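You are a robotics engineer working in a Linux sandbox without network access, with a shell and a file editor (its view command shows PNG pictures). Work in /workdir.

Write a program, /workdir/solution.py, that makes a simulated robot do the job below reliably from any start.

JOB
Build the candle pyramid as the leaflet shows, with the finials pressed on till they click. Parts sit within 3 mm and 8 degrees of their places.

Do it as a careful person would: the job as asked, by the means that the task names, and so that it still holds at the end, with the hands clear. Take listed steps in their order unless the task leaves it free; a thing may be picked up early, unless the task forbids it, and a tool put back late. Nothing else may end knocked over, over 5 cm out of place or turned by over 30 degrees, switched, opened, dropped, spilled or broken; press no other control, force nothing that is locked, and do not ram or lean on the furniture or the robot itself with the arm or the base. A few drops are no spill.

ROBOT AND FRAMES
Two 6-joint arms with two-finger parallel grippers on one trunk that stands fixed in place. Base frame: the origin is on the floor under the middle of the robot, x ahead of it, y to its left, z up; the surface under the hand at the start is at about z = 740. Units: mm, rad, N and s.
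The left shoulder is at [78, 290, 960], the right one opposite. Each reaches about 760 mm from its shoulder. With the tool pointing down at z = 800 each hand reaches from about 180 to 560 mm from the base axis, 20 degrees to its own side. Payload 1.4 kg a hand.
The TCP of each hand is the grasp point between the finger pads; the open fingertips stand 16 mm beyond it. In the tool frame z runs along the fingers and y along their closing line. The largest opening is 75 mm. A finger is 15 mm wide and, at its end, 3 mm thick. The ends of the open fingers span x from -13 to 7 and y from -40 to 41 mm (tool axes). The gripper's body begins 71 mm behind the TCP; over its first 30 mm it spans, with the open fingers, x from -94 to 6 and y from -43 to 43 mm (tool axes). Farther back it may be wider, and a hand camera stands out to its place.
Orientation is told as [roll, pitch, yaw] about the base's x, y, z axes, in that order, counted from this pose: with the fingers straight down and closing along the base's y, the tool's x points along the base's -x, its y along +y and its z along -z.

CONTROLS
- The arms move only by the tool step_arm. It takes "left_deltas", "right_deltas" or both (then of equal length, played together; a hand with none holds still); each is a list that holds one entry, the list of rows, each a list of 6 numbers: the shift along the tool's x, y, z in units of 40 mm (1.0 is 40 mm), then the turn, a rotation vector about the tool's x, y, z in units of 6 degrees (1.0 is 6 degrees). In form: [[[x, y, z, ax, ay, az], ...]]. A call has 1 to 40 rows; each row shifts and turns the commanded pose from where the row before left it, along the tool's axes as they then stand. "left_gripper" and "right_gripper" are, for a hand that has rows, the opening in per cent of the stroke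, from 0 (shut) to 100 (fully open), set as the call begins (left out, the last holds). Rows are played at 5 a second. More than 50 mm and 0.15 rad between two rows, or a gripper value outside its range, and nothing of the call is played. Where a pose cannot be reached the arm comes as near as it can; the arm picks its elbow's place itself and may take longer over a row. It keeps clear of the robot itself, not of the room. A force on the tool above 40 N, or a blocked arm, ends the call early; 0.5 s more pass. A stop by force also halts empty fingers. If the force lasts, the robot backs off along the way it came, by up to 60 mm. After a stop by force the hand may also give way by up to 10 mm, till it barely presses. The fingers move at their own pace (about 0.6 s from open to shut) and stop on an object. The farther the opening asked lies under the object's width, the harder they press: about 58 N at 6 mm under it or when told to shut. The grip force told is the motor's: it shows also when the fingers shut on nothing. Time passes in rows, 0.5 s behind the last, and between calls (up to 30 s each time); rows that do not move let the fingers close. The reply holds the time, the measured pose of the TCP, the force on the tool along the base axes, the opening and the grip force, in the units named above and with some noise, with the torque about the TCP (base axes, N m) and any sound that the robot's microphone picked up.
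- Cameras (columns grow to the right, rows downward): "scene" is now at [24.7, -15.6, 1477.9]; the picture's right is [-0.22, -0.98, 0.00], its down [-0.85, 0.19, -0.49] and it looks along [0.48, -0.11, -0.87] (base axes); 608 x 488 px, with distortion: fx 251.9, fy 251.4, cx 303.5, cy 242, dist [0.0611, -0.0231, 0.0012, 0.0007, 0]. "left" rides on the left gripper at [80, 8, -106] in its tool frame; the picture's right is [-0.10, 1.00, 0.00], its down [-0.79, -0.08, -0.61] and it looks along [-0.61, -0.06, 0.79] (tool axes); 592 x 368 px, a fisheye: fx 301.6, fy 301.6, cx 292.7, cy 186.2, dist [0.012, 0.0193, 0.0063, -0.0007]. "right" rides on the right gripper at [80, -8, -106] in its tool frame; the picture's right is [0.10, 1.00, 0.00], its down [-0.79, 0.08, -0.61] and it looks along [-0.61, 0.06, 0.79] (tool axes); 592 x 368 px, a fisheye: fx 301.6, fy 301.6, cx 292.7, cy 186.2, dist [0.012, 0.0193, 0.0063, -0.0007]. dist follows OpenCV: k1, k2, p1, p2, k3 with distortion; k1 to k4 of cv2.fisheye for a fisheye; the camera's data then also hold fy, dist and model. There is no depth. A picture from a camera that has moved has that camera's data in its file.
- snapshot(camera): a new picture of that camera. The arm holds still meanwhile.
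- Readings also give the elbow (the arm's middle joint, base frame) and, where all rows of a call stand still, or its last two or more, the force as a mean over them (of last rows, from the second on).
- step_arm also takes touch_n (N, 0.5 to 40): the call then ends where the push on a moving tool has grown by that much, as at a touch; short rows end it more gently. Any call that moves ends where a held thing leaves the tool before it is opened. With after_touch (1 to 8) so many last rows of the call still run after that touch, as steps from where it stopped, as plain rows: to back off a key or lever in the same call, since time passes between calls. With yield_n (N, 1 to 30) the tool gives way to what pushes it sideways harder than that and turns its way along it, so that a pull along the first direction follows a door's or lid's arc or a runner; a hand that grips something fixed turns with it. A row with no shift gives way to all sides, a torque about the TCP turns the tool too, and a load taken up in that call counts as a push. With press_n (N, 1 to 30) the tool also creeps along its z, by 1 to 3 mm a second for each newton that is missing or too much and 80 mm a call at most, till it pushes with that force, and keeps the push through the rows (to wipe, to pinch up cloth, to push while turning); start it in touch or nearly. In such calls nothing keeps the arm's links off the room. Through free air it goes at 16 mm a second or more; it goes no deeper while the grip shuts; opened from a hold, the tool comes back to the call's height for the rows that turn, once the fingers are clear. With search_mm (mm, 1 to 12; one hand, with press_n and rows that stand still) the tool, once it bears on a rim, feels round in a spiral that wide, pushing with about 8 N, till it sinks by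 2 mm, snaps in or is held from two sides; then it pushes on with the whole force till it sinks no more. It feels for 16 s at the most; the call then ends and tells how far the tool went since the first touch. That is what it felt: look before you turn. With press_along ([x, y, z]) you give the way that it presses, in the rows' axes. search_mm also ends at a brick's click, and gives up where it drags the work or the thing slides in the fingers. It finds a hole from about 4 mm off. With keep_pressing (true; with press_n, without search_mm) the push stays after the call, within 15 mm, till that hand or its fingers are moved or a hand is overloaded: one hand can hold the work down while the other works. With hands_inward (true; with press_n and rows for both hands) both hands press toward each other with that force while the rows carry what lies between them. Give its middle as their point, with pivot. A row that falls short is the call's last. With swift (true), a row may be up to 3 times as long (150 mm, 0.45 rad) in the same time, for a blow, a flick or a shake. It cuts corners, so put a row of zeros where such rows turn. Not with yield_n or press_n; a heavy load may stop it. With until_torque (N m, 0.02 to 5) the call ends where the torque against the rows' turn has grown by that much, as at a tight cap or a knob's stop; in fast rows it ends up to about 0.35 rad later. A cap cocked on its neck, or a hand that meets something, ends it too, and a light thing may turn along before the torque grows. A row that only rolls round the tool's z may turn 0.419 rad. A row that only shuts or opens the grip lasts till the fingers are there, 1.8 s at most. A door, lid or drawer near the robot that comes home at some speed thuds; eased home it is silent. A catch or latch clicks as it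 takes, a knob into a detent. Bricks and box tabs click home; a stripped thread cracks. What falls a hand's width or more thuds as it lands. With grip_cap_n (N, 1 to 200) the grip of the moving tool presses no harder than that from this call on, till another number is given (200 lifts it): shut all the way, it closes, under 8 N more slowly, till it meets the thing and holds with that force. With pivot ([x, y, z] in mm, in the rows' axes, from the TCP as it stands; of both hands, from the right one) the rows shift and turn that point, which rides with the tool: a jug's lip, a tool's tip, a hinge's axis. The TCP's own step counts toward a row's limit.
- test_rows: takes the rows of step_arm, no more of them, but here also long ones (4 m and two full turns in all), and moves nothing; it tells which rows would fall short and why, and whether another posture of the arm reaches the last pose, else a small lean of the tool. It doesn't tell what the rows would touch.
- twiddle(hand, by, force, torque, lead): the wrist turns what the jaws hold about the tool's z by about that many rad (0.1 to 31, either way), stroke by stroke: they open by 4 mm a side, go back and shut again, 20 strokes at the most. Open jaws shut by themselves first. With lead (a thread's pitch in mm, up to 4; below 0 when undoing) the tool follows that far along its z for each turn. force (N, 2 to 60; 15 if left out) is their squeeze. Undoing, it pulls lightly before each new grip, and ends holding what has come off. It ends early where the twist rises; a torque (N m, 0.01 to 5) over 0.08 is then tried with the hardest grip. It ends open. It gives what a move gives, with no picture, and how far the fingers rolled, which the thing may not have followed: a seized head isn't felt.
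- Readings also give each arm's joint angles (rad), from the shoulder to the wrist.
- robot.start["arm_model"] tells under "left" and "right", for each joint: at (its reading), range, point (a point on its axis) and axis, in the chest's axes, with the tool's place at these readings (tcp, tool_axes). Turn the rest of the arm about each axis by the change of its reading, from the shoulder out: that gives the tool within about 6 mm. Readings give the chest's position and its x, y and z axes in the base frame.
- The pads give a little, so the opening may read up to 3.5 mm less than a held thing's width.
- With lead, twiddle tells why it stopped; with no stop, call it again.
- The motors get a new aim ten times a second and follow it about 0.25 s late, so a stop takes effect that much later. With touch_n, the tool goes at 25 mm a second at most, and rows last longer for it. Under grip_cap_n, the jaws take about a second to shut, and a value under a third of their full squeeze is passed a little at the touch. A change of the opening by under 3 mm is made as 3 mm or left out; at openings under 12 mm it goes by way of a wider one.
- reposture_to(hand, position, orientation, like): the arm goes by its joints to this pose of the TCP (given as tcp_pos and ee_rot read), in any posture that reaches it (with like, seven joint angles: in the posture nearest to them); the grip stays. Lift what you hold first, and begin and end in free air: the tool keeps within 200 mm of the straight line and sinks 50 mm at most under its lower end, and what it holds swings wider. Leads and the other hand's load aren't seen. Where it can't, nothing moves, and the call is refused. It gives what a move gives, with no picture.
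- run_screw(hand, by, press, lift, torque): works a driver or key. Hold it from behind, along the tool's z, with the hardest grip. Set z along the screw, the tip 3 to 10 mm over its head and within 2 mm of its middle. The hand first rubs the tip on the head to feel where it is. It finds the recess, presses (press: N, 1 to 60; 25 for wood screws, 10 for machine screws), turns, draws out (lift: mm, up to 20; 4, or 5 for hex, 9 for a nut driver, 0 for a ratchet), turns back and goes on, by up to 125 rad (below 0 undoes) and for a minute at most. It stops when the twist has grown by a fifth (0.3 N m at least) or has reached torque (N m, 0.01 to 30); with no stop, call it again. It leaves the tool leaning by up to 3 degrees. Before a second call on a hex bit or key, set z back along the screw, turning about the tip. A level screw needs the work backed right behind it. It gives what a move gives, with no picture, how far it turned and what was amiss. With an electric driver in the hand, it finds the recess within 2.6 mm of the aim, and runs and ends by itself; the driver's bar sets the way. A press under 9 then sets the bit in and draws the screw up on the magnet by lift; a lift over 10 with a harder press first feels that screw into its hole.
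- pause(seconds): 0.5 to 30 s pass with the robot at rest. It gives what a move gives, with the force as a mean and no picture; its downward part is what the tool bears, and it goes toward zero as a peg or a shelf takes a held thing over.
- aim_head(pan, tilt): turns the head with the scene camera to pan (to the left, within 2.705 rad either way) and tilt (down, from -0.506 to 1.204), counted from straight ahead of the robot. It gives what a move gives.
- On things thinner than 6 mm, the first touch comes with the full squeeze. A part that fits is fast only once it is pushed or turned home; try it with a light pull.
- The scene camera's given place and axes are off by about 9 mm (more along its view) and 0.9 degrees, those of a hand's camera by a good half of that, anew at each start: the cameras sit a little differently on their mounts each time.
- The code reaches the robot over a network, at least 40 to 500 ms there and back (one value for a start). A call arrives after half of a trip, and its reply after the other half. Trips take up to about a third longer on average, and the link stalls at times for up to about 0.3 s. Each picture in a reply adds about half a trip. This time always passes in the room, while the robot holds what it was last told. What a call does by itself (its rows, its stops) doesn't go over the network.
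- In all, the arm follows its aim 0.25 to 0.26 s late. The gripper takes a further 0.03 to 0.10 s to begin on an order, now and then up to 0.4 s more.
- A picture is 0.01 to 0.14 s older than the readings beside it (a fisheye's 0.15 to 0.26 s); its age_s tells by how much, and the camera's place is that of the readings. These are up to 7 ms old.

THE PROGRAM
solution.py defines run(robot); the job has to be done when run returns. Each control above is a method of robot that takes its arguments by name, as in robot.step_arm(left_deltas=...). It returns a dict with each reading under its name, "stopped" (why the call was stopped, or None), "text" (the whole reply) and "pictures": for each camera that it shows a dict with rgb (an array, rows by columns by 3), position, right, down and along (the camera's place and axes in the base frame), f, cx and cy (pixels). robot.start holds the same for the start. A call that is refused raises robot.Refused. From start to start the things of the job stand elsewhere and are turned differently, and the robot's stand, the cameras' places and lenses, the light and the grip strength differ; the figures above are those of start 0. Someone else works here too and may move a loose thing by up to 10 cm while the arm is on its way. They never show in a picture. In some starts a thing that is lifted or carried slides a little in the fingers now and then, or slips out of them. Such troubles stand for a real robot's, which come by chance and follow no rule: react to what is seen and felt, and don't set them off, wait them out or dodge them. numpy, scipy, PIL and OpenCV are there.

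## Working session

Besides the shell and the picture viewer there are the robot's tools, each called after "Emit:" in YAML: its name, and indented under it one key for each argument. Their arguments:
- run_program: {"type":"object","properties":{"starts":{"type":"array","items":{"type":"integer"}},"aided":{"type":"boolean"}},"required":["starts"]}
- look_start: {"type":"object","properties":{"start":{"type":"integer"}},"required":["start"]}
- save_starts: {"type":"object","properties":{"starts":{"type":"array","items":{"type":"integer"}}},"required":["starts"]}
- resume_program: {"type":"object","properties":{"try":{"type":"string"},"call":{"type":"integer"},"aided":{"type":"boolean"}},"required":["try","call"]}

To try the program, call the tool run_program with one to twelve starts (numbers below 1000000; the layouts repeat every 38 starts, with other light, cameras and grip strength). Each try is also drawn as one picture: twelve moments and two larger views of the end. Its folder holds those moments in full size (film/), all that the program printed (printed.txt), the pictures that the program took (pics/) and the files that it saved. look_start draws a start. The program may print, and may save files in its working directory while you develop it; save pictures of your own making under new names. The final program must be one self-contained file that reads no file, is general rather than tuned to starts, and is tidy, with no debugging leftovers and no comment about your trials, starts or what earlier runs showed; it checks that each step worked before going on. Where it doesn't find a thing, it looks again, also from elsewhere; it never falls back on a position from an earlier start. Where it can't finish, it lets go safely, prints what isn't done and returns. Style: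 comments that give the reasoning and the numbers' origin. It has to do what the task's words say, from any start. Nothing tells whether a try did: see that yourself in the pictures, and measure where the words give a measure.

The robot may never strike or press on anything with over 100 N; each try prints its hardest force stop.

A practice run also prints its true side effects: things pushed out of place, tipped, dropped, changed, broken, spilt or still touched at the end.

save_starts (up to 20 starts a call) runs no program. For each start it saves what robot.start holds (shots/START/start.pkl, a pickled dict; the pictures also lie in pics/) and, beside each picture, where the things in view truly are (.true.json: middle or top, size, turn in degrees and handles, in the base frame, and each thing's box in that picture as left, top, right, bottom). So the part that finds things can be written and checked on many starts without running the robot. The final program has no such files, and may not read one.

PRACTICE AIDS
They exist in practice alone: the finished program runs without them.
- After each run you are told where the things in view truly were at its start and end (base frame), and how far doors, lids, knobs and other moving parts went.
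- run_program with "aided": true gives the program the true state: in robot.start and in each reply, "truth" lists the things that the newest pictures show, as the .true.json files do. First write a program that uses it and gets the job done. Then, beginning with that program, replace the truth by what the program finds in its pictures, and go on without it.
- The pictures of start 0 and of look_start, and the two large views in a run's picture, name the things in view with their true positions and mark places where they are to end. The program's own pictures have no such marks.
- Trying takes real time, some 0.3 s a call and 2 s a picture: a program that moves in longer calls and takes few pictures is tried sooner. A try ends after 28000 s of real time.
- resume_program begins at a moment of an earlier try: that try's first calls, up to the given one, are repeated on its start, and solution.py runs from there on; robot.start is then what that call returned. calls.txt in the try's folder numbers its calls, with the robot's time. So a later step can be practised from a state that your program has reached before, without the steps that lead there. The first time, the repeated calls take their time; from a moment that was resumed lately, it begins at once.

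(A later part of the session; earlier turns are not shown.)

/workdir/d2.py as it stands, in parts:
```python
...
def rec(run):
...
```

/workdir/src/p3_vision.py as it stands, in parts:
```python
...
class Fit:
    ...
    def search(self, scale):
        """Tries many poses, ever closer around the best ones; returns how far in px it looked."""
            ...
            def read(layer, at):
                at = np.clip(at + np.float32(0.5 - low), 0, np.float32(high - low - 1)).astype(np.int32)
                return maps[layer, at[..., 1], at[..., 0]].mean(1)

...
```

```bash
cd /workdir && cat src/p5*.py src/dev_job.py src/dev_rec.py exp.py mk.sh
```

```text
# ---------------------------------------------------------------- survey

# Looks for either hand: x, y to its own side, z, then in degrees the heading toward the middle,
# the lean and a sideways tilt. They cover the bench, turn every joint both ways, and stay
# 80 mm over the tallest part, more than an arm is off before it is calibrated.
SURVEY = [(230, 330, 990, 0, -7, 0), (430, 330, 1010, -10, 8, 0), (520, 230, 1000, 60, 30, -15),
          (420, 230, 1000, 95, 6, 0), (400, 60, 1000, 85, 12, -10), (420, 60, 1010, 10, 10, 10),
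          (235, 70, 990, 0, -7, 0), (380, 110, 1000, -65, 5, 15), (330, 220, 980, 40, 35, 0)]
LARGE = BASE, CROWN, WHEEL, TURNTABLE, LONG_RACK, WIDE_RACK
# Where in their racks the feet of the long parts may stand.
RACKED = [(CANDLE, WIDE_RACK, [(x, y, 4) for x in (-27, 27) for y in (-72, -24, 24, 72)]),
          (PILLAR, WIDE_RACK, [(x, y, 13) for x in (-27, 27) for y in (-72, -24, 24, 72)]),
          (SHAFT, LONG_RACK, [(0, y, 4) for y in (-94.5, 94.5)])]
COUNTS = {**dict.fromkeys(LARGE, 1), CANDLE: 4, PILLAR: 4, SHAFT: 1, TREE: 4, FINIAL: 4, LEAFLET: 1}
LEVELS = 0, 22, 9, 31, 139  # where a part may come to lie: bench, base or rack, a loose disc, turntable, crown
STANDING = sigmas(1.5, 0.2, 0.2, 2)


class Shot:
    """A hand's picture with the readings beside it and the fits of the things that it shows."""

    def __init__(self, arm, picture):
        self.arm, self.motors, self.sense, self.fits = arm, arm.motors, arm.sense, {}
        self.view = View(picture, arm.mount, FIXED, arm)

    def place_view(self, slack):
        calibration = self.arm.calibration
        self.view.hang(None, calibration.pose(self.motors - calibration.play * self.sense) @ self.arm.mount, slack)


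def find_mount(arm, shots):
    """Finds how the camera sits on the hand, from the fingers in its pictures."""
    camera = Node(arm.mount, sigmas(4, 4, 0.6, 0.6), arm)
    for shot in shots:
        shot.view.hang(camera, camera.pose, FIXED)
    for _ in range(2):
        fits = measure([(shot.view, finger) for shot in shots[::-2] for finger in arm.fingers], arm.hand)
        camera.slack = sigmas(1, 1, 0.3, 0.3)
    if np.median([fit.quality for fit in fits]) < GOOD:
        raise Trouble(f"the {arm.name} camera does not show its fingers")
    arm.mount = camera.local
    for shot in shots:
        shot.view.screen_with(arm.hand)
        shot.place_view(FIXED)


def calibrate(shots):
    """Finds the arms' errors and the things' places on the bench that best explain all fits."""
    rows = [(shot, thing, fit) for shot in shots for thing, fit in shot.fits.items()]
    arms = list(dict.fromkeys(shot.arm for shot, _, _ in rows))
    things = list(dict.fromkeys(thing for _, thing, _ in rows))
    of_arm = np.array([arms.index(shot.arm) for shot, _, _ in rows])
    of_thing = [things.index(thing) for _, thing, _ in rows]
    motors, sense = np.array([(shot.motors, shot.sense) for shot, _, _ in rows]).swapaxes(0, 1)
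    unseen = inverse(np.array([shot.arm.mount @ fit.pose for shot, _, fit in rows]))
    strengths, axes = np.linalg.eigh([fit.information for _, _, fit in rows])
    weights = axes * np.sqrt(strengths.clip(0))[:, None]
    before, size = np.array([thing.pose for thing in things]), len(Calibration.SIZES)

    def unpacked(numbers):
        steps = numbers[size * len(arms):].reshape(-1, 3) * [20, 20, 0.3]
        return ([Calibration(arm.side, numbers[size * k:size * (k + 1)]) for k, arm in enumerate(arms)],
                frame(before[:, :3, 3] + steps * [1, 1, 0], turn_z(steps[:, 2]) @ before[:, :3, :3]))

    def misfits(numbers, trust):
        calibrations, poses = unpacked(numbers)
        tools = np.array([each.pose(motors - each.play * sense) for each in calibrations])[of_arm, range(len(rows))]
        errors = np.einsum("ni,nij->nj", twist_of(unseen @ inverse(tools) @ poses[of_thing]), weights)
        return np.r_[(errors * trust).ravel(), numbers]

    numbers, trust = np.concatenate([arm.calibration.numbers for arm in arms] + [np.zeros(3 * len(things))]), 0.1
    for _ in range(3):
        numbers = least_squares(misfits, numbers, args=(trust,), max_nfev=3, x_scale=10.0).x
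        errors = misfits(numbers, 1.0)[:6 * len(rows)].reshape(-1, 6)
        # An arm repeats itself less well than a fit does, and a fit that is far off is a wrong one.
        trust = 0.4 / np.sqrt(1 + (errors ** 2).sum(1, keepdims=True) / 12 ** 2)
    calibrations, poses = unpacked(numbers)
    for arm, calibration in zip(arms, calibrations):
        arm.calibration = calibration
        arm.drop_trim()
    for thing, pose in zip(things, poses):
        thing.hang(None, pose, STANDING)


def map_bench(evidence):
    """Over the grid: where the bench is bare, and heights for whatever else stands about."""
    green, grey = (evidence.slices(colour, 0).sum(0) for colour in ("bench", "grey"))
    seen = green[..., 1]
    bare = green[..., 0] > 0.6 * seen + 0.1
    unknown = ndimage.binary_opening((seen > 1.5) & (green[..., 0] + grey[..., 0] < 0.25 * seen), np.ones((3, 3)))
    unknown[:np.argmax(bare.sum(1) > 80) + 3] = False   # the floor before the bench
    beside = ~ndimage.binary_dilation(bare.sum(0) > 10, iterations=30)  # the next table's kit has tall rods
    return bare, np.maximum(55 * unknown, 180 * beside)


class Bench:
    """What is known of the bench: the arms, the things on it and the pictures taken of it."""

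    def __init__(self, robot):
        self.robot, self.arms = robot, [Arm(robot, "left"), Arm(robot, "right")]
        self.things, self.views = [], []
        self.homes = {}         # where a thing stood before it was slid aside
        self.mirages = []       # where a closer look did not show a part
        self.mishaps = []       # the poses of the hands when there was trouble
        self.random = np.random.default_rng(0)

    def all(self, shape):
        return [thing for thing in self.things if thing.shape is shape]

    def one(self, shape):
        if not self.all(shape):
            raise Changed(f"the {shape.name} is not to be seen")
        return self.all(shape)[0]

    def picture(self, camera):
        return self.robot.snapshot(camera=camera)["pictures"][camera]

    def head_view(self):
        picture = self.picture("scene")
        axes = Rotation.from_matrix(np.transpose([picture["right"], picture["down"], picture["along"]]))
        view = View(picture, frame(picture["position"], axes.as_matrix()), sigmas(12, 8, 0.8, 1.2))
        return self.anchored(view)

    def anchored(self, view):
        """The view, with its pose corrected by the large things that it shows."""
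        large = [Thing(thing.shape, thing.pose, STANDING) for thing in self.things if thing.shape in LARGE]
        measure([(view, thing) for thing in large], large + [thing for thing in self.things if thing.shape not in LARGE])
        view.slack = sigmas(1, 1 if large else 6, 0.1, 0.1)
        return view

    def survey(self):
        """Calibrates both arms on the large things, then finds all the others."""
        for arm in self.arms:
            arm.sweep(arm.parked, 75)
        self.robot.aim_head(pan=0.0, tilt=1.05)
        overview = self.head_view()
        for shape in LARGE:
            self.find(shape, [overview], shape.rests())
        shots = []
        for arm in self.arms:
            own = self.tour(arm)
            find_mount(arm, own)
            own.sort(key=lambda shot: -visible(shot.view, self.things[0], []))
            for shot in own:
                known = sum(len(other.fits) > 1 for other in own)
                self.sight(shot, sigmas(16, 10, 3, 2.5) / (1 + known), sigmas(4, 0.1, 0.1, 8) / (1 + known))
                if len(shot.fits) > 1 and known < 4:
                    calibrate(shots + own)
            shots += own
            calibrate(shots)
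        for shot in shots:
            self.sight(shot, sigmas(2, 2, 0.3, 0.3), STANDING)
        calibrate(shots)
        for shot in shots:
            shot.place_view(sigmas(0.7, 0.7, 0.1, 0.1))
        # What the hands do not see clearly as well was a false find of the head's coarse picture.
        self.things = [thing for thing in self.things
                       if sum(shot.fits[thing].quality > 0.6 for shot in shots if thing in shot.fits) > 1]
        self.views = [self.head_view()] + [shot.view for shot in shots]
        self.find_missing()

    def find_missing(self):
        for shape in LARGE:
            self.find(shape, self.views, shape.rests())
        # The leaflet has the wall's colour, so only its edges tell where behind the base it stands.
        behind = [(0, frame(base.place + [x, y, 0])) for base in self.all(BASE) for x in (160, 210) for y in range(-120, 121, 60)]
        self.find(LEAFLET, self.views[:1], LEAFLET.rests(), behind)
        for shape, rack, feet in RACKED:
            holes = [(0, frame(foot)) for thing in self.all(rack) for foot in moved(thing.pose, np.array(feet))]
            self.find(shape, self.views, [shape.resting(0, feet[0][2])], holes)
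        for shaft, rack in itertools.product(self.all(SHAFT), self.all(LONG_RACK)):
            if not self.all(SLEEVE):
                self.things.append(Thing(SLEEVE, inverse(rack.pose) @ frame([*shaft.place[:2], TABLE]), FIXED, rack))
        for height, shape in itertools.product(LEVELS, (TREE, FINIAL, CANDLE, PILLAR, SHAFT)):
            self.find(shape, self.views, shape.rests(height))
        self.bare, self.clutter = map_bench(Evidence(self.views, self.things))

    def take_stock(self):
        """Looks over the bench again, from new places, forgets what is gone and looks for what is missing."""
        self.views = [self.head_view()]
        for arm in self.arms:
            for shot in self.tour(arm, 1.0) if arm.held is None else ():
                shot.view.screen_with(arm.hand)
                shot.place_view(sigmas(2, 2, 0.3, 0.3))
                self.views.append(self.anchored(shot.view))
        # A base that carries parts is too much hidden by them to be judged so.
        built_on = [thing.parent for thing in self.all(TURNTABLE)]
        for thing in [thing for thing in self.things if not thing.parent and thing not in built_on + self.all(LEAFLET)]:
            views = self.best_views(thing, self.views)
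            self.things.remove(thing)
            quality, pose = self.try_pose(thing.shape, thing.pose, views, 0.4) if views else (1, thing.pose)
            if quality > GOOD:
                thing.hang(None, pose, STANDING)
                self.things.append(thing)
            else:
                note("  gone", thing.shape.name, thing.middle, quality)  #DEV
                self.things = [other for other in self.things if other.parent is not thing]
        self.find_missing()

    def tour(self, arm, variety=0.0):
        shots, rise = [], max([0] + [thing.top - TABLE - 170 for thing in self.things
                                     if thing.shape is not LEAFLET and thing.parent not in self.arms])
        for x, y, z, *degrees in SURVEY + variety * self.random.uniform(-1, 1, (len(SURVEY), 6)) * [20, 30, 0, 15, 3, 0]:
            heading, lean, tilt = np.array(degrees) * DEG * [-arm.side, 1, arm.side]
            angles = arm.angles_at(frame([x, y * arm.side, z + rise], attitude(heading, lean) @ turn_x(tilt)))
            if leeway(angles) > 0.04 or not variety:
                arm.sweep(angles, 75)
                shots.append(Shot(arm, self.picture(arm.name)))
        arm.sweep(arm.parked)
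        return shots

    def sight(self, shot, view_slack, thing_slack):
        """Fits the things in one of the survey's pictures. Their places are left to the calibration."""
        shot.place_view(view_slack)
        doubles = {thing: Thing(thing.shape, thing.pose, thing_slack) for thing in self.things
                   if visible(shot.view, thing, []) > 0.45}
        fits = measure([(shot.view, double) for double in doubles.values()], list(doubles.values()))
        shot.fits = {thing: fit for thing, fit in zip(doubles, fits) if fit.quality > GOOD}

    def find(self, shape, views, rests, places=None):
        """Looks in the views for the things of that shape that are not known yet."""
        found, count = [], COUNTS[shape] - len(self.all(shape))
        if count > 0 and places is None:
            taller = [thing for thing in self.things if thing.top > TABLE + moved(rests[0], shape.middle)[2]]
            places = Evidence(views, taller).likely_poses(shape, rests)[:count + 3]
        for score, pose in places if count > 0 else ():
            thing = Thing(shape, pose, FIXED)
            best = self.best_views(thing, views)
            if best:
                pose = max((self.try_pose(shape, guess, best[:2], 1.0) for guess in guesses(shape, pose, rests)),
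                           key=lambda trial: trial[0])[1]
                score -= 0.2 * sum(np.linalg.norm(thing.middle - mirage) < 15 for mirage in self.mirages)
                found.append((*self.try_pose(shape, pose, best, 0.4), score))
        if found: note("  find", shape.name, *["%.2f/%.2f@%s" % (q, s, moved(p, shape.middle).round().astype(int).tolist()) for q, p, s in sorted(found, key=lambda t: -t[0] - t[2])[:count + 1]])  #DEV
        added = []
        for quality, pose, score in sorted(found, key=lambda trial: -trial[0] - trial[2]):
            thing = Thing(shape, pose, STANDING)
            if quality > GOOD and len(added) < count and all(
                    np.linalg.norm(thing.middle - other.middle) > 14 for other in added + self.all(shape)):
                added.append(thing)
        self.things += added

    def best_views(self, thing, views):
        merits = [visible(view, thing, self.things) ** 2 / np.linalg.norm(view.place - thing.middle) for view in views]
        return [views[k] for k in np.argsort(merits)[:-6:-1] if merits[k] > 0.2 * max(merits)]

    def try_pose(self, shape, pose, views, doubt):
        """Fits the shape near the pose in the views; gives the mean quality and the fitted pose."""
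        leaning = 0.2 < tilt_of(pose) < 1.4     # that leaves more freedom, so it has to fit better
        slack = sigmas(max(5, shape.reach / 10), 3 if leaning else 0.3, 10 if leaning else 0.5, 15 if shape.reach < 110 else 6)
        thing, before = Thing(shape, pose, doubt * slack), [view.local for view in views]
        fits = measure([(view, thing) for view in views], self.things)
        for view, local in zip(views, before):
            view.local = local
        return np.mean([fit.quality for fit in fits]) - 0.08 * leaning, thing.pose


def guesses(shape, pose, rests):
    """The poses to try at a place that the colours point to, since they say little about the turn."""
    middle = moved(pose, shape.middle) * [1, 1, 0] + UP * TABLE
    if shape.is_small:
        rests = rests + [shape.resting(60 * DEG, rests[0][2, 3])] * (shape is TREE)     # it may have toppled against a rack
        return [frame(middle, turn_z(spin * DEG)) @ rest for rest in rests for spin in range(0, 360 if tilt_of(rest) else 1, 45)]
    spins = [0, 180] if tilt_of(pose) else np.arange(3) * 120 / shape.repeats if shape.repeats > 2 else [0]
    return [frame(middle, turn_z(spin * DEG)) @ shifted(pose, -middle) for spin in spins]


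import io, os
LOG=open('log.txt','w'); CLOCK=[None]; SEEN=[0]
def note(*a): print('%4d'%(CLOCK[0].n if CLOCK[0] else 0),*['%.2f'%x if isinstance(x,(float,np.floating)) else x for x in a],file=LOG,flush=True)
def sounds(t): return [l[:90] for l in dict.fromkeys(t.split("\n")) if any(w in l.lower() for w in('sound','click','thud','slid','slip','heard'))]
def seen(b,views,fits,subjects):
    SEEN[0]+=1; ims=[]
    for v in views:
        F=[f for (w,t),f in fits.items() if w is v]; c=v.project(subjects[-1].place*.6+subjects[-1].middle*.4); R=110 if subjects[-1].shape.radius<30 else 170
        im=cv2.resize((np.clip((v.rgb/255.)**.75*1.15,0,1)*255).astype(np.uint8),None,fx=3,fy=3,interpolation=cv2.INTER_CUBIC)
        for f in F:
            W=getattr(f,'weights',None)
            if W is None or len(W)!=len(f.pixels): W=np.zeros(len(f.pixels))
            for p,w in zip(f.pixels,W): cv2.circle(im,tuple(int(x) for x in((p+.5)*3-.5)*16),22,(0,255,255) if w>.4 else (255,0,255),-1,cv2.LINE_AA,4)
        c=np.clip(c,R,v.size-R).astype(int); im=im[3*(c[1]-R):3*(c[1]+R),3*(c[0]-R):3*(c[0]+R)][::-1,::-1,::-1]
        ims.append(cv2.resize(im,(600,600),interpolation=cv2.INTER_AREA))
    cv2.imwrite('look%03d.jpg'%SEEN[0],np.hstack(ims))
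    note('  look',SEEN[0],' | '.join(' '.join('%s%d'%(t.shape.name[:2],f.quality*100) for (w,t),f in fits.items() if w is v) for v in views),
         'arm',twist_of(inverse(views[0].parent.pose_at(views[0].parent.angles))@views[0].parent.local)[:3].round(1))
class Pick(pickle.Pickler):
    def persistent_id(s,o):
        if isinstance(o,Recorder): return ('robot',)
        if isinstance(o,Shape): return ('shape',ALL_SHAPES.index(o))
        if isinstance(o,type) and globals().get(o.__name__) is o and o.__module__==Shape.__module__: return ('class',o.__name__)
class Unpick(pickle.Unpickler):
    def persistent_load(s,p): return CLOCK[0] if p[0]=='robot' else ALL_SHAPES[p[1]] if p[0]=='shape' else globals()[p[1]]
ALL_SHAPES=[BASE,TURNTABLE,CROWN,WHEEL,PILLAR,CANDLE,TREE,FINIAL,SHAFT,WIDE_RACK,LONG_RACK,LEAFLET,SLEEVE,*FINGERS,PALM,WRIST,CUP,BAR]
def checkpoint(b,label=''):
    v,b.views=b.views,[]
    with open('state%d.pkl'%CLOCK[0].n,'wb') as f: Pick(f).dump(b)
    b.views=v; note('CHECKPOINT',label,'t=%.0f'%CLOCK[0].time,'cpu=%.0f'%time.process_time(),'mem=%d'%(__import__('resource').getrusage(0).ru_maxrss/1024))
def begin(robot,cls):
    CLOCK[0]=r=Recorder(robot)
    if robot.start['time_s']>1:
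        f=open('/workdir/tmp/resume.txt').read().strip(); r.n=int(f.split('state')[-1][:-4]); b=Unpick(open(f,'rb')).load(); b.__class__=cls
        for a in b.arms: a.clicked=False
        return b
    return cls(r)
import pickle, time, sys, traceback
np.set_printoptions(precision=2, suppress=True, linewidth=200)
class Recorder:
    def __init__(s, robot):
        s.robot, s.start, s.Refused, s.f, s.n, s.time = robot, robot.start, robot.Refused, open('rec.pkl', 'wb'), 0, 0
        s.truth = robot.start.get('truth'); s.keep('start', {}, robot.start)
    def keep(s, name, k, r):
        for p in r.get('pictures', {}).values(): p['number'] = s.n
        s.time = r.get('time_s', s.time); s.truth = r.get('truth') or s.truth
        r = dict(r); r['pictures'] = {c: {a: b for a, b in p.items() if a != 'rgb'} for c, p in r.get('pictures', {}).items()}
        pickle.dump((name, k, r), s.f); s.f.flush()
    def __getattr__(s, name):
        if name.startswith('__'): raise AttributeError(name)
        def call(**k):
            r = getattr(s.robot, name)(**k); s.n += 1; s.keep(name, k, r); return r
        return call
TROUBLES=[0]
def trouble_hook(b):
    TROUBLES[0]+=1
    if os.path.exists('/workdir/tmp/stop_on_trouble') or TROUBLES[0]>7 or CLOCK[0].time>3300: traceback.print_exc(file=LOG); raise RuntimeError('stop')
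def run(robot):
    b=begin(robot,Builder)
    try: b.build(); note('DONE')
    except Exception: traceback.print_exc(file=LOG,chain=False); LOG.flush()
cat src/p[1-8]*.py src/dev_rec.py src/dev_job.py exp.py > solution.py; python -c "import ast;ast.parse(open('solution.py').read())"
```

```bash
cd /workdir && cat src/p6*.py; cat ed.py lg.sh lk.py st.py rp.py
```

```text
# ---------------------------------------------------------------- room to move

def hand_points(opening):
    """Points on a hand's surface in its tool frame, closest together at the fingertips."""
    return np.vstack([FINGER_POINTS * [1, side, 1] + [0, side * opening / 2, 0] for side in (-1, 1)] + [BODY_POINTS])


FINGER_POINTS = np.vstack([solid.skin(spacing) for solid, spacing in zip(FINGERS[1].solids, (4, 8, 13, 13))])
BODY_POINTS = np.vstack([solid.skin(15.0) for solid in PALM.solids + WRIST.solids])
BALL = unit(np.array([corner for corner in itertools.product((-1, 0, 1), repeat=3) if any(corner)]))


def link_points(arm, angles):
    """Points on the forearm and the wrist, as balls of 42 mm along them."""
    elbow, wrist, sideways = np.moveaxis(skeleton(angles + arm.calibration.zeros), -2, 0)
    centres = np.stack([wrist + (elbow - wrist) * share for share in np.linspace(0, 1, 6)] + [sideways], -2)
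    return (centres[..., None, :] + 42 * BALL).reshape(*angles.shape[:-1], 7 * len(BALL), 3) + arm.calibration.root


class Relief:
    """The heights of all that stands on the bench, on a grid of 1 mm, widened by a range of margins.

    Hands come and go from straight above, so the room under an overhang is of no use to them.
    """
    CORNER, CELLS = np.array([0, -700]), (1000, 1460)
    MARGINS = np.array([0, 1, 2, 3, 4, 6, 8, 11, 15, 20, 26])

    def __init__(self, things, clutter):
        first = ((self.CORNER - GRID[0, 0, :2]) / GRID_STEP)
        cells = [np.clip(np.round(first[k] + np.arange(self.CELLS[k]) / GRID_STEP), 0, GRID.shape[k] - 1) for k in (0, 1)]
        heights = np.int16(clutter[np.ix_(*(index.astype(int) for index in cells))])
        heights[:PLATE_FRONT - 6] = PLATE_TOP - TABLE
        for thing in things + [Thing(PEDESTAL, frame([60, y, TABLE]), FIXED) for y in (-300, 300)]:
            for points in thing.shape.skins:
                self.raise_under(heights, moved(thing.pose, points) - [*self.CORNER, TABLE])
        layers = [heights]
        for step in np.diff(self.MARGINS):
            disc = np.hypot(*np.mgrid[-step:step + 1, -step:step + 1]) < step + 0.2 + 0.3 * (len(layers) % 2)
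            layers.append(cv2.dilate(layers[-1], np.uint8(disc)))
        self.layers = np.stack(layers)

    @staticmethod
    def raise_under(heights, points):
        low = np.maximum(points[:, :2].min(0) - 1, 0).astype(int)
        window = heights[low[0]:max(int(points[:, 0].max()) + 2, 0), low[1]:max(int(points[:, 1].max()) + 2, 0)]
        solid, corners = np.zeros_like(window), np.int32(np.round(points[:, :2] - low))[:, ::-1]
        for height in np.unique(np.round(points[:, 2])) if window.size else ():
            cv2.fillConvexPoly(solid, cv2.convexHull(corners[points[:, 2] >= height - 1]), float(height))
        np.maximum(window, solid, out=window)

    def gaps(self, points, sideways=0.0, below=0.0):
        """For each list of points, the least level distance to anything, less the allowances."""
        x, y = (np.clip(points[..., k] + (0.5 - self.CORNER[k]), 0, self.CELLS[k] - 1).astype(np.int32) for k in (0, 1))
        height = points[..., 2] - TABLE - below
        near = height < self.layers[-1][x, y]
        gaps = np.full(near.shape, 40.0, np.float32)
        gaps[near] = np.r_[-1, self.MARGINS][(height[near] >= self.layers[:, x[near], y[near]]).sum(0)]
        return (gaps - sideways).min(-1)

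    def hand_gaps(self, poses, points):
        # The farther from the TCP, the less exactly the hand's shape and place are known.
        allowance = np.clip(np.linalg.norm(points, axis=1) / 20 - 1.5, 0, 5)
        return self.gaps(moved(np.float32(poses), np.float32(points)), allowance, 1.2 + allowance)


def arm_points(arm, angles):
    """Points all over an arm, with what it holds, at one or many sets of joint angles."""
    points = hand_points(arm.opening)[::2]
    if arm.held:
        points = np.r_[points, moved(arm.held.local, arm.held.shape.skin[::len(arm.held.shape.skin) // 250 + 1])]
    return np.concatenate([moved(arm.pose_at(angles), points), link_points(arm, angles)], -2)


def ascent(arm, angles, relief, steps=30):
    """Joint angles that lift the tool in steps of 10 mm.

    It goes straight up at first and while the elbow is well bent. After that it draws back as
    well, or the shoulder alone lifts it, whichever has more room.
    """
    path = [angles]
    for step in range(steps):
        here = path[-1]
        shifts = 10 * UP - np.array([[0], [4], [8]]) * level(here[0])
        ways = np.r_[arm.angles_at(shifted(arm.pose_at(here), shifts)), [here - [0, 0.02, 0, 0, 0, 0]]]
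        straightening = (min(here[2], KINK + 0.65) - ways[:, 2]).clip(0) * (step > 2)
        costs = np.array([0, 0.3, 0.6, 1]) + 30 * straightening + 100 * (leeway(ways) < min(leeway(here), 0.04) - 1e-6)
        if costs.argmin() > 0:
            costs += 10 / relief.gaps(arm_points(arm, ways)).clip(0.5, 20)
        path.append(ways[costs.argmin()])


def over_the_top(arm, goal, relief):
    """The way up from where the arm is and the way down to the goal, high enough to cross between."""
    def clear(angles):
        return relief.gaps(arm_points(arm, angles), below=25.0) >= 20

    ways = [ascent(arm, arm.angles, relief), ascent(arm, goal, relief)]
    heights, ends = [arm.pose_at(way)[:, 2, 3] for way in ways], [np.argmax(clear(way)) for way in ways]
    while max(ends) < len(ways[0]):
        up, down = ways[0][:ends[0] + 1], ways[1][ends[1]::-1]
        across = between(up[-1], down[0], strides(up[-1], down[0], 20, 0.1))
        if clear(across).all():
            return up, across, down
        ends[int(heights[1][ends[1]] < heights[0][ends[0]])] += 1
    raise Trouble(f"the {arm.name} arm has no free way")


def distance_between(arm, path, other):
    """How near the arm comes to the other one along the path."""
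    points = arm_points(arm, path)[..., ::2, :]
    return cKDTree(arm_points(other, other.angles)).query(points, distance_upper_bound=100)[0].min()


# ---------------------------------------------------------------- grasps

SPINS = frame(rotation=turn_z(np.arange(0, 360, 10) * DEG))
PICK_ROOM, RELEASE_ROOM = 11.0, 7.0     # how much wider than the part the fingers open
HOVER = 40.0


class Grasps:
    """The ways to hold a part across its axis, as tool poses in the part's frame.

    Each site gives the height over the foot where the pads end, and the part's width there.
    The fingers are at one of the leans (degrees) from the axis, which they cross at one of the
    depths beyond the TCP. A keyed part has holes to line up, so its spin in the hand matters.
    """
    PAD = np.array([(6.8, 0, 16), (-4.2, 0, 16), (6.8, 0, 4), (-15, 0, 4)])

    def __init__(self, shape, sites, depths, leans, keyed=False, by_ends=False):
        rows = []
        for (rank, (height, width)), depth, lean in itertools.product(enumerate(sites), depths, leans):
            pose = frame(rotation=attitude(0, lean * DEG)) @ frame(-depth * UP)
            crossing = (height - moved(pose, self.PAD)[:, 2].min()) * UP
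            if shape.distance(moved(shifted(pose, crossing), hand_points(width + 3))).min() > 0.3:
                # A small forward lean gives the hand's camera its best view, and a deep grip holds best.
                rows.append((shifted(pose, crossing), crossing, width, min(((lean - 20) / 60) ** 2, 2) + (depth / 12) ** 4 + 3 * rank))
        for side, depth, lean in itertools.product((-90, 90), (11.5, 13), range(30, 151, 30)) if by_ends else ():
            # Between foot and tip, to get a lying part out from where its sides cannot be reached.
            pose = frame(shape.middle, turn_z((lean + 90) * DEG) @ turn_y(-90 * DEG) @ turn_z(side * DEG)) @ frame([-1.3, 0, -depth])
            rows.append((pose, shape.middle, shape.height, 5 + (depth / 12) ** 4))
        self.poses, self.crossings, self.widths, self.costs = map(np.array, zip(*rows))
        self.keyed = keyed


STEEP, ANY_LEAN = range(-20, 70, 5), range(-120, 121, 10)
GRASPS = {
    CUP: Grasps(CUP, [(2.5, 20.5)], [9], STEEP),
    BAR: Grasps(BAR, [(8, 45)], [9], STEEP),
    TURNTABLE: Grasps(TURNTABLE, [(11, 18)], [7], STEEP, keyed=True),
    CROWN: Grasps(CROWN, [(11.5, 32)], [7], STEEP, keyed=True),
    WHEEL: Grasps(WHEEL, [(28.5, 18)], [7], STEEP),
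    TREE: Grasps(TREE, [(12, 21), (24, 18), (35, 13)], [6, 10, 12], [*range(-150, -20, 15), *STEEP, *range(70, 151, 10)]),
    PILLAR: Grasps(PILLAR, [(104, 18), (46, 18)], [4, 11], ANY_LEAN),
    CANDLE: Grasps(CANDLE, [(40, 14)], [4, 12], ANY_LEAN),
    FINIAL: Grasps(FINIAL, [(2.5, 18)], [7, 11, 13], range(-145, 146, 10), by_ends=True),
    SHAFT: Grasps(SHAFT, [(130, 16)], [5, 11.5], ANY_LEAN),
}


def body_gaps(arm, angles, points):
    """How far a hand stays from the robot's body as the readings have it, since the robot refuses to go nearer."""
    points = np.r_[points, 18 * BALL + 10 * UP]     # it keeps the fingertips farther off than the rest
    x, y, z = np.moveaxis(moved(shifted(tool_pose(angles), [60, 300 * arm.side, 960]), points), -1, 0)
    plate = np.maximum(x - PLATE_FRONT, z - PLATE_TOP - 15)
    pedestal = np.maximum(np.hypot(x - 60, np.abs(y) - 300) - PEDESTAL.radius, z - TABLE - PEDESTAL.height)
    return np.minimum(plate, pedestal).min(-1)


def pose_costs(arm, poses, relief, opening, lift=HOVER, reserve=1):
    """How awkward each tool pose is to come down to; infinite where it is out of reach or has no room.

    A plan keeps a reserve of both, since a part never sits in the fingers quite as planned.
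    """
    angles = arm.angles_at(np.array([poses, shifted(poses, lift * UP)]))
    # A nearly straight elbow has little reach left for corrections, and makes them coarse.
    spare, angles = leeway(angles - [0, 0, 0.08, 0, 0, 0]).min(0), angles[0]
    left, gaps, points = np.flatnonzero(spare > 0.02 + 0.04 * reserve), np.zeros(len(poses)), hand_points(opening)
    for some in (points[ConvexHull(points).vertices], points[::6], points):
        for batch in np.array_split(left, len(left) * len(some) // 200000 + 1):
            gaps[batch] = relief.hand_gaps(shifted(poses[batch], 2.5 * (1 - reserve) * UP), some)
            if (poses[batch, 0, 3] < 380).any():    # aims lead by 5 to 10 mm
                gaps[batch] = np.minimum(gaps[batch], (body_gaps(arm, angles[batch], some) - 5) / 2)
        left = left[gaps[left] >= reserve]
    costs = np.full(len(poses), np.inf)
    costs[left] = (8 / gaps[left].clip(0.5, 15) + 0.15 / spare[left].clip(None, 0.5) + 0.25 * (angles[left, 4:] ** 2).sum(1)
                   + 1 / (angles[left, 2] - KINK).clip(0.35, 1.2) ** 2 - 0.7)
    costs[left[relief.gaps(link_points(arm, angles[left]), 8, 8) < 0]] = np.inf
    return costs


class Holds:
    """All grasps of a part at one pose, with their costs.

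    The axes of the costs are: arm, grasp, choices that are free again at the next pose, and
    the spin in the hand that a keyed part keeps. A lying part may be taken a little askew,
    since the closing fingers turn it straight.
    """

    def __init__(self, arms, thing, relief, room=PICK_ROOM, lift=HOVER, picking=True):
        grasps, pose = GRASPS[thing.shape], thing.pose
        choices = [(0, room)] + [(0, 6)] * picking + [(k * 15, room + abs(k) * 6) for k in (-1, 1, -2, 2) if picking and tilt_of(pose) > 1]
        skews, rooms = np.array(choices).T[..., None]
        spins = SPINS[::18] if thing.shape is BAR else SPINS[np.abs((pose @ SPINS)[:, 2, 1]) < 0.4]
        crossings = moved(pose, grasps.crossings)[:, None, None]
        tools = frame(crossings, turn_z(skews * DEG)) @ shifted(pose @ spins @ grasps.poses[:, None, None], -crossings)
        widths = grasps.widths[:, None, None]
        openings = np.broadcast_to(widths + rooms, tools.shape[:3])
        own = grasps.costs[:, None, None] / 2 + (skews * widths / 270) ** 2 + 3 * (rooms < room) + 25 * tools[..., 2, 1] ** 2
        costs = np.array([own] * len(arms))
        for (arm, each), opening in itertools.product(zip(arms, costs), np.unique(openings)):
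            each[openings == opening] += pose_costs(arm, tools[openings == opening], relief, opening, lift)
        axes = (len(tools), -1, len(SPINS) // 4) if grasps.keyed else (len(tools), -1, 1)
        self.tools, self.openings = tools.reshape(*axes, 4, 4), openings.reshape(axes)
        self.costs = costs.reshape(len(arms), *axes)
        self.least = self.costs.min(2, keepdims=True)


def viewpoints(arm, target):
    """Joint angles that show the target in the part of the hand's picture that the fingers leave free."""
    heading, dip, distance, aside, below = np.array(list(itertools.product(
        np.arange(0, 360, 15) * DEG, np.array([12, 25, 40, 55, 70]) * DEG, (185, 225, 280, 350, 430),
        np.array([-25, 0, 25]) * DEG, np.array([16, 25]) * DEG))).T
    sight = attitude(heading, np.pi / 2 - dip)
    rotation = sight @ turn_x(aside) @ turn_y(below)
    angles = arm.angles_at(frame(target - sight[:, :, 2] * distance[:, None] - rotation @ arm.mount[:3, 3], rotation))
    return angles[leeway(angles) > 0.08]


def sub(p,*pairs):
    p='/workdir/src/'+[f for f in __import__('os').listdir('/workdir/src') if f.startswith(p)][0] if '/' not in p else p
    s=open(p).read()
    for a,b in pairs:
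        assert a in s,a
        s=s.replace(a,b)
    open(p,'w').write(s)
def swap(p,start,end,new):
    p='/workdir/src/'+[f for f in __import__('os').listdir('/workdir/src') if f.startswith(p)][0]
    s=open(p).read(); a=s.index(start); b=s.index(end,a) if end else len(s)
    open(p,'w').write(s[:a]+new+s[b:])
# lg.sh RUN [level] [from] [to]
f=$(ls -d /workdir/runs/$1* | head -1)/log.txt; L=${2:-1}
awk -v lo=${3:-0} -v hi=${4:-99999} -v L=$L '/^ *[0-9]+ /{n=$1; s=substr($0,6); match(s,/^ */); if(n>=lo&&n<=hi&&(RLENGTH<L|| (L>=2&&RLENGTH<=L))&&!(L<4&&$2=="settle")&&!(L<3&&$2=="look")) {gsub(/  +/," "); print substr($0,1,150)}; next} /^[A-Za-z<]/&&!/^Traceback/{print substr($0,1,150)}' $f
import sys,cv2,glob,numpy as np
d=sorted(glob.glob('/workdir/runs/'+sys.argv[1]+'*'))[0]; ims=[]
for n in sys.argv[2:]:
    im=cv2.imread(d+'/look%03d.jpg'%int(n)); ims+=[im[:,k:k+600].copy() for k in range(0,im.shape[1],600)]; cv2.putText(ims[-1],n,(5,20),0,.7,(0,255,255),2)
c=min(len(ims),3 if len(ims) in(3,5,6,9) else 4 if len(ims)>6 else 2); ims+=[0*ims[0]]*(-len(ims)%c); S=np.vstack([np.hstack(ims[k:k+c]) for k in range(0,len(ims),c)])
f=min(1,1500/S.shape[1],1000/S.shape[0]); cv2.imwrite('/workdir/tmp/a.png',cv2.resize(S,None,fx=f,fy=f,interpolation=cv2.INTER_AREA))
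"""state(run, call): the last checkpoint before that call, with arms set to the readings at that call."""
import os; os.environ['OMP_NUM_THREADS']='1'; os.environ['OPENBLAS_NUM_THREADS']='1'
import sys,pickle,glob,json
os.makedirs('/workdir/tmp/w',exist_ok=True); os.chdir('/workdir/tmp/w')
exec(compile(open('/workdir/solution.py').read(),'/workdir/solution.py','exec'))
src=open('/workdir/d2.py').read(); exec(src[src.index('def rec('):src.index('class Replay')]); exec(src[src.index('def overlay('):src.index('KIND=')])
_C={}
def state(run,call):
    if run not in _C: _C[run]=rec(run)
    d,L=_C[run]; n=max(k for k in(int(f.split('state')[-1][:-4]) for f in glob.glob(d+'/state*.pkl')) if k<=call)
    b=Unpick(open(f'{d}/state{n}.pkl','rb')).load(); setto(b,L,call); return b,L
def setto(b,L,call):
    for a in b.arms: a.trim=np.eye(4); a.read(next(r for _,_,r in L[call::-1] if a.name+'_joint angles' in r))
def truth(L,call,word):
    return [(t['centre'],t['tilt']) for t in next(r['truth'] for _,_,r in L[call::-1] if r.get('truth')) if word in t['name']]
def pics(run,calls,crop=None,w=750):
    d,L=_C.get(run) or rec(run); ims=[]
    for c in calls:
        c=next(i for i in range(c,len(L)) if L[i][0]=='snapshot'); cam=L[c][1]['camera']; im=cv2.imread(L[c][2]['pictures'][cam]['file'])
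        im=(np.clip((im/255.)**.75*1.15,0,1)*255).astype(np.uint8); im=im if cam=='scene' else im[::-1,::-1]
        im=cv2.resize(im,(w,w*368//592),interpolation=cv2.INTER_CUBIC); cv2.putText(im,'%d %s'%(c,cam),(5,18),0,.6,(0,255,255),2); ims.append(im)
    ims+=[0*ims[0]]*(len(ims)%2*(len(ims)>1)); cv2.imwrite('/workdir/tmp/a.png',np.vstack([np.hstack(ims[k:k+2]) for k in range(0,len(ims),2)]))
import re
def commanded(L,a):
    """call -> joint aims of its rows, by adding up the rows"""
    P=tool_pose(a.motors_in(L[0][2])); out={}
    for i,(n,k,r) in enumerate(L):
        if a.name+'_deltas' not in k: continue
        m=re.search(r'row (\d+):[^)]*short by ([\d.]+) mm and ([\d.]+) rad',r['text']); out[i]=[]
        for j,row in enumerate(k[a.name+'_deltas'][0]):
            row=np.array(row)*np.repeat([40,6*DEG],3)
            if m and j+1==int(m[1]): P=P@twist(row*(1-float(m[2])/np.linalg.norm(row[:3]))); out[i]+=[tool_angles(P)]*2; break
            P=P@twist(row); out[i].append(tool_angles(P))
        if r['stopped']: P=tool_pose(a.motors_in(r))
    return out
"""Replays recorded replies from a checkpoint. usage: rp.py RUN STATE STOP [script]; log in tmp/rp"""
import os; os.environ['OMP_NUM_THREADS']='1'; os.environ['OPENBLAS_NUM_THREADS']='1'
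import sys,pickle,glob,shutil
RUN,ST,STOP=sys.argv[1],int(sys.argv[2]),int(sys.argv[3]); shutil.rmtree('/workdir/runs/rp',ignore_errors=True); os.makedirs('/workdir/runs/rp'); os.chdir('/workdir/runs/rp')
exec(compile(open('/workdir/solution.py').read(),'/workdir/solution.py','exec'))
src=open('/workdir/d2.py').read(); exec(src[src.index('def rec('):src.index('class Replay')])
class End(BaseException): pass
class Rep:
    class Refused(Exception): pass
    def __init__(s): s.d,s.L=rec(RUN); s.n=ST; s.start=with_rgb(s.d,s.L[0][2]); s.time=0
    def __getattr__(s,name):
        if name.startswith('__'): raise AttributeError(name)
        def call(**k):
            if name=='snapshot':
                while not(s.L[s.n+1][0]==name and s.L[s.n+1][1]==k):
                    s.n+=1
                    if s.L[s.n][0]=='step_arm': note('   SKIP'); [a.read(s.L[s.n][2]) for a in b.arms if a.name+'_deltas' in s.L[s.n][1]]
            elif s.L[s.n+1][0]!=name: note('   EXTRA'); return dict(s.last,text='',stopped=None)
            s.n+=1
            if s.n>STOP: raise End
            r=s.L[s.n][2]; s.truth=r.get('truth') or s.__dict__.get('truth')
            if name!='snapshot': s.last=r
            return with_rgb(s.d,r)
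        return call
CLOCK[0]=R=Rep()
if ST:
    b=Unpick(open(f'{R.d}/state{ST}.pkl','rb')).load()
    for k,v in Builder(R).__dict__.items(): b.__dict__.setdefault(k,v)
else: b=Builder(R)
checkpoint=lambda b,l='':note('CHECKPOINT',l)
def go(f=None):
    try: (f or b.build)()
    except End: pass
if len(sys.argv)>4: exec(open('/workdir/'+sys.argv[4]).read())
else: go()
```

```bash
cd /workdir && bash lg.sh 034_start28 4 1060 1200 | head -70; cat runs/034_start28*/printed.txt | head
```

```text
1061 look 166 lo89 pi44 cr66 fi71 | lo81 pi36 cr46 fi70 arm [ 0.1 -0.2 -0.4]
1061 miss [ 0.87 -0.05] h 5.37 [ 1.38 -0.19 0. ]
1062 settle 1 [-0.22 -0.32 -0.58] [ 1.21 -0.07 0.64]
1064 look 167 lo86 pi43 cr65 fi71 | lo81 pi50 cr30 fi16 arm [1. 0.1 0.9]
1064 miss [-1.91 0.67] h 6.01 [ 0.83 -1.66 -0. ]
1066 settle 2 [0.04 0.39 1.37] [ 0.1 0.75 -0.48]
1068 look 168 lo87 pi54 cr64 fi63 | lo80 pi41 cr50 fi58 arm [-0.8 0.1 -0.7]
1068 miss [ 1.45 -0.89] h 3.65 [-0.68 1.09 0. ]
1069 dipped [ 3.28 -0.34 2.88]
1070 dipped [ 4.84 -0.73 2.91]
1072 look 169 lo86 pi50 cr65 fi65 | lo80 pi31 cr45 fi60 arm [ 0.3 1.1 -0.5]
1072 seen [ 4.03 -2.14 3.65]
1076 settle 3 [-0.16 -0.09 0.87] [-0.24 -0.13 0.21]
1078 look 170 lo87 pi47 cr66 fi63 | lo79 pi35 cr51 fi68 arm [-0.3 -0.3 0.7]
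1078 miss [ 1.39 -0.05] h 3.90 [0.75 0.52 0. ]
1080 settle 2 [ 0.02 -0.03 -1.78] [-0.4 0.8 1.03]
1082 look 171 lo88 pi53 cr64 fi68 | lo81 pi31 cr51 fi77 arm [-0.6 0.1 0.1]
1082 miss [0.47 0.05] h 6.77 [-0.22 3.02 0. ]
1086 settle 4 [-0.05 0.34 1.04] [-0.06 -0.26 0.06]
1088 look 172 lo87 pi49 cr65 fi59 | lo81 pi37 cr48 fi67 arm [ 0.4 -0.2 -0.3]
1088 miss [ 1.66 -1.18] h 4.61 [ 0.52 -1.11 0. ]
1092 settle 4 [-0.25 0.06 -0.78] [ 0.43 0.66 -0.08]
1094 look 173 lo87 pi43 cr64 fi64 | lo79 pi4 cr47 fi70 arm [-0.1 0.3 -0.1]
1094 miss [-0.07 -1.56] h 6.28 [-0.28 1.15 0. ]
1108 settle 13 [-6.61 -6.55 0.28] [ 2.02 -3.3 1.07]
1110 look 174 lo90 pi35 cr64 fi62 | lo82 pi37 cr53 fi72 arm [-0.7 3.9 1.5]
1110 miss [1.66 3.34] h 2.29 [ 4.22 -3.18 -0. ]
1111 HEARD pop None
1112 HEARD snap None
1124 settle 13 [-5.38 -8.08 9.43] [ 3.87 -2.51 0.28]
1126 look 175 lo89 pi29 cr63 fi68 | lo78 pi42 cr55 fi51 arm [ 1.1 -4. -1.8]
1126 miss [ 8.79 19.92] h -1.80 [-1.79 -6.06 -0. ]
1127 dipped [ 8.08 19.24 -3.64]
1129 look 176 lo89 pi33 cr61 fi71 | lo79 pi52 cr52 fi50 arm [0.3 0.4 0. ]
1129 seen [ 6.89 21.02 -3.53]
1137 settle 7 [-0.45 -0.07 -2.35] [ 0.47 -0.54 0.06]
1139 look 177 lo87 pi43 cr56 fi61 | lo80 pi30 cr41 fi80 arm [ 0.6 0.8 -0. ]
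1139 miss [ 2.79 -8.77] h 8.83 [1.19 0.13 0. ]
1153 settle 13 [-1.63 0.01 -1.18] [-1.1 0.05 0.91]
1155 look 178 lo89 pi51 cr58 fi66 | lo80 pi8 cr39 fi72 arm [ 0.5 -0.6 0.1]
1155 miss [1.22 0.71] h 8.33 [ 2.94 -0.65 0. ]
1169 settle 13 [-8.41 -8.57 0.19] [ 2.27 -3.83 1.13]
1171 look 179 lo89 pi35 cr58 fi56 | lo80 pi42 cr45 fi73 arm [-1.1 2.8 0.2]
1171 miss [-1.01 11.29] h 3.63 [ 1.69 -4.94 -0. ]
1185 settle 13 [ 0.84 1.62 -2.99] [-0.94 0.18 0.06]
1187 look 180 lo87 pi46 cr60 fi59 | lo81 pi33 cr41 fi75 arm [ 1.8 -2.1 -1. ]
1187 miss [ 4.69 -4.86] h 7.82 [-2.5 0.74 0. ]
<run_path>.Trouble: an arm cannot get clear
Trouble: the tree lies otherwise than it seemed.
Trouble: the tree lies otherwise than it seemed.
Trouble: the finial does not go in.
```

```bash
cd /workdir && cat > tmp/q1.py <<'E'
exec(open('/workdir/st.py').read())
import collections
for run in ['034_start%d'%n for n in (0,1,3,13,16,18,22,28)]:
    try: d,L=rec(run+('' if run[-2:]!='t1' else ''))
    except Exception as e: print(run,e); continue
    print(run,d,len(L))
    for i,(n,k,r) in enumerate(L):
        t=r.get('text','')
        if r.get('stopped') or 'as far as' in t or 'short' in t:
            m=re.search(r'row \d+:[^\n]*',t)
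            print('  ',i,list(k)[0][:5],str(r.get('stopped'))[:90], m[0][:170] if m else '')
E
python tmp/q1.py | awk '{c[$1]++; print}' | cut -c1-230 | head -70
```

```text
034_start0 /workdir/runs/034_start0 1004
034_start1 /workdir/runs/034_start1 492
034_start3 /workdir/runs/034_start3 832
   290 right stopped in row 5 (right hand): the arm was blocked (forearm on something outside); the com 
   328 right stopped in row 10 (right hand): the arm was blocked (forearm on something outside); the co 
034_start13 /workdir/runs/034_start13 811
   810 left_ None row 7: the arm would meet the other arm; short by 3.0 mm and 0.0 rad)
034_start16 /workdir/runs/034_start16 706
   196 left_ None row 22: the arm would meet the other arm; short by 17.0 mm and 0.052 rad)
   663 left_ None row 12: the arm would meet the robot's body; short by 5.0 mm and 0.0 rad)
034_start18 /workdir/runs/034_start18 418
   233 left_ None row 32: the arm would meet the other arm; short by 27.0 mm and 0.105 rad)
   412 left_ None row 20: the arm would meet the robot's body; short by 15.0 mm and 0.035 rad)
034_start22 /workdir/runs/034_start22 1340
   188 left_ None row 3: the arm would meet the robot's body; short by 5.0 mm and 0.017 rad)
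034_start28 /workdir/runs/034_start28 1322
```

```bash
cd /workdir && python lk.py 034_start28 173 175 && bash lg.sh 034_start28 2 900 1062 | head -40
```

```text
 922 deliver SEAT [519. -21.96 895.25] 1.32 [ 0.86 0.44 -0.25]
 953 HEARD snap None
 959 RESULT [-0.34 0.18 -0.2 ] 0.67
 960 CHECKPOINT finial t=2140 cpu=238 mem=346
 960 FETCH finial for [ 501.15 -135.81 879.62] cost 6.63
 960 pick [ 286.49 -318.7 748.44] tilt 95 right 4.23 [ 0.21 0.27 -0.94]
 981 deliver SEAT [ 501.24 -135.85 895.02] 1.36 [ 0.94 0.26 -0.23]
1009 HEARD snap None
1015 RESULT [0.61 0.45 0.36] 0.87
1016 CHECKPOINT finial t=2264 cpu=241 mem=346
1016 FETCH finial for [451.91 -72.1 880.07] cost 7.97
1016 pick [ 407.58 -185.81 748.44] tilt 95 right 3.78 [ 0.46 0.2 -0.87]
1036 deliver SEAT [449.72 -71.76 895.18] 2.18 [ 0.64 -0.62 -0.45]
<run_path>.Trouble: an arm cannot get clear
```

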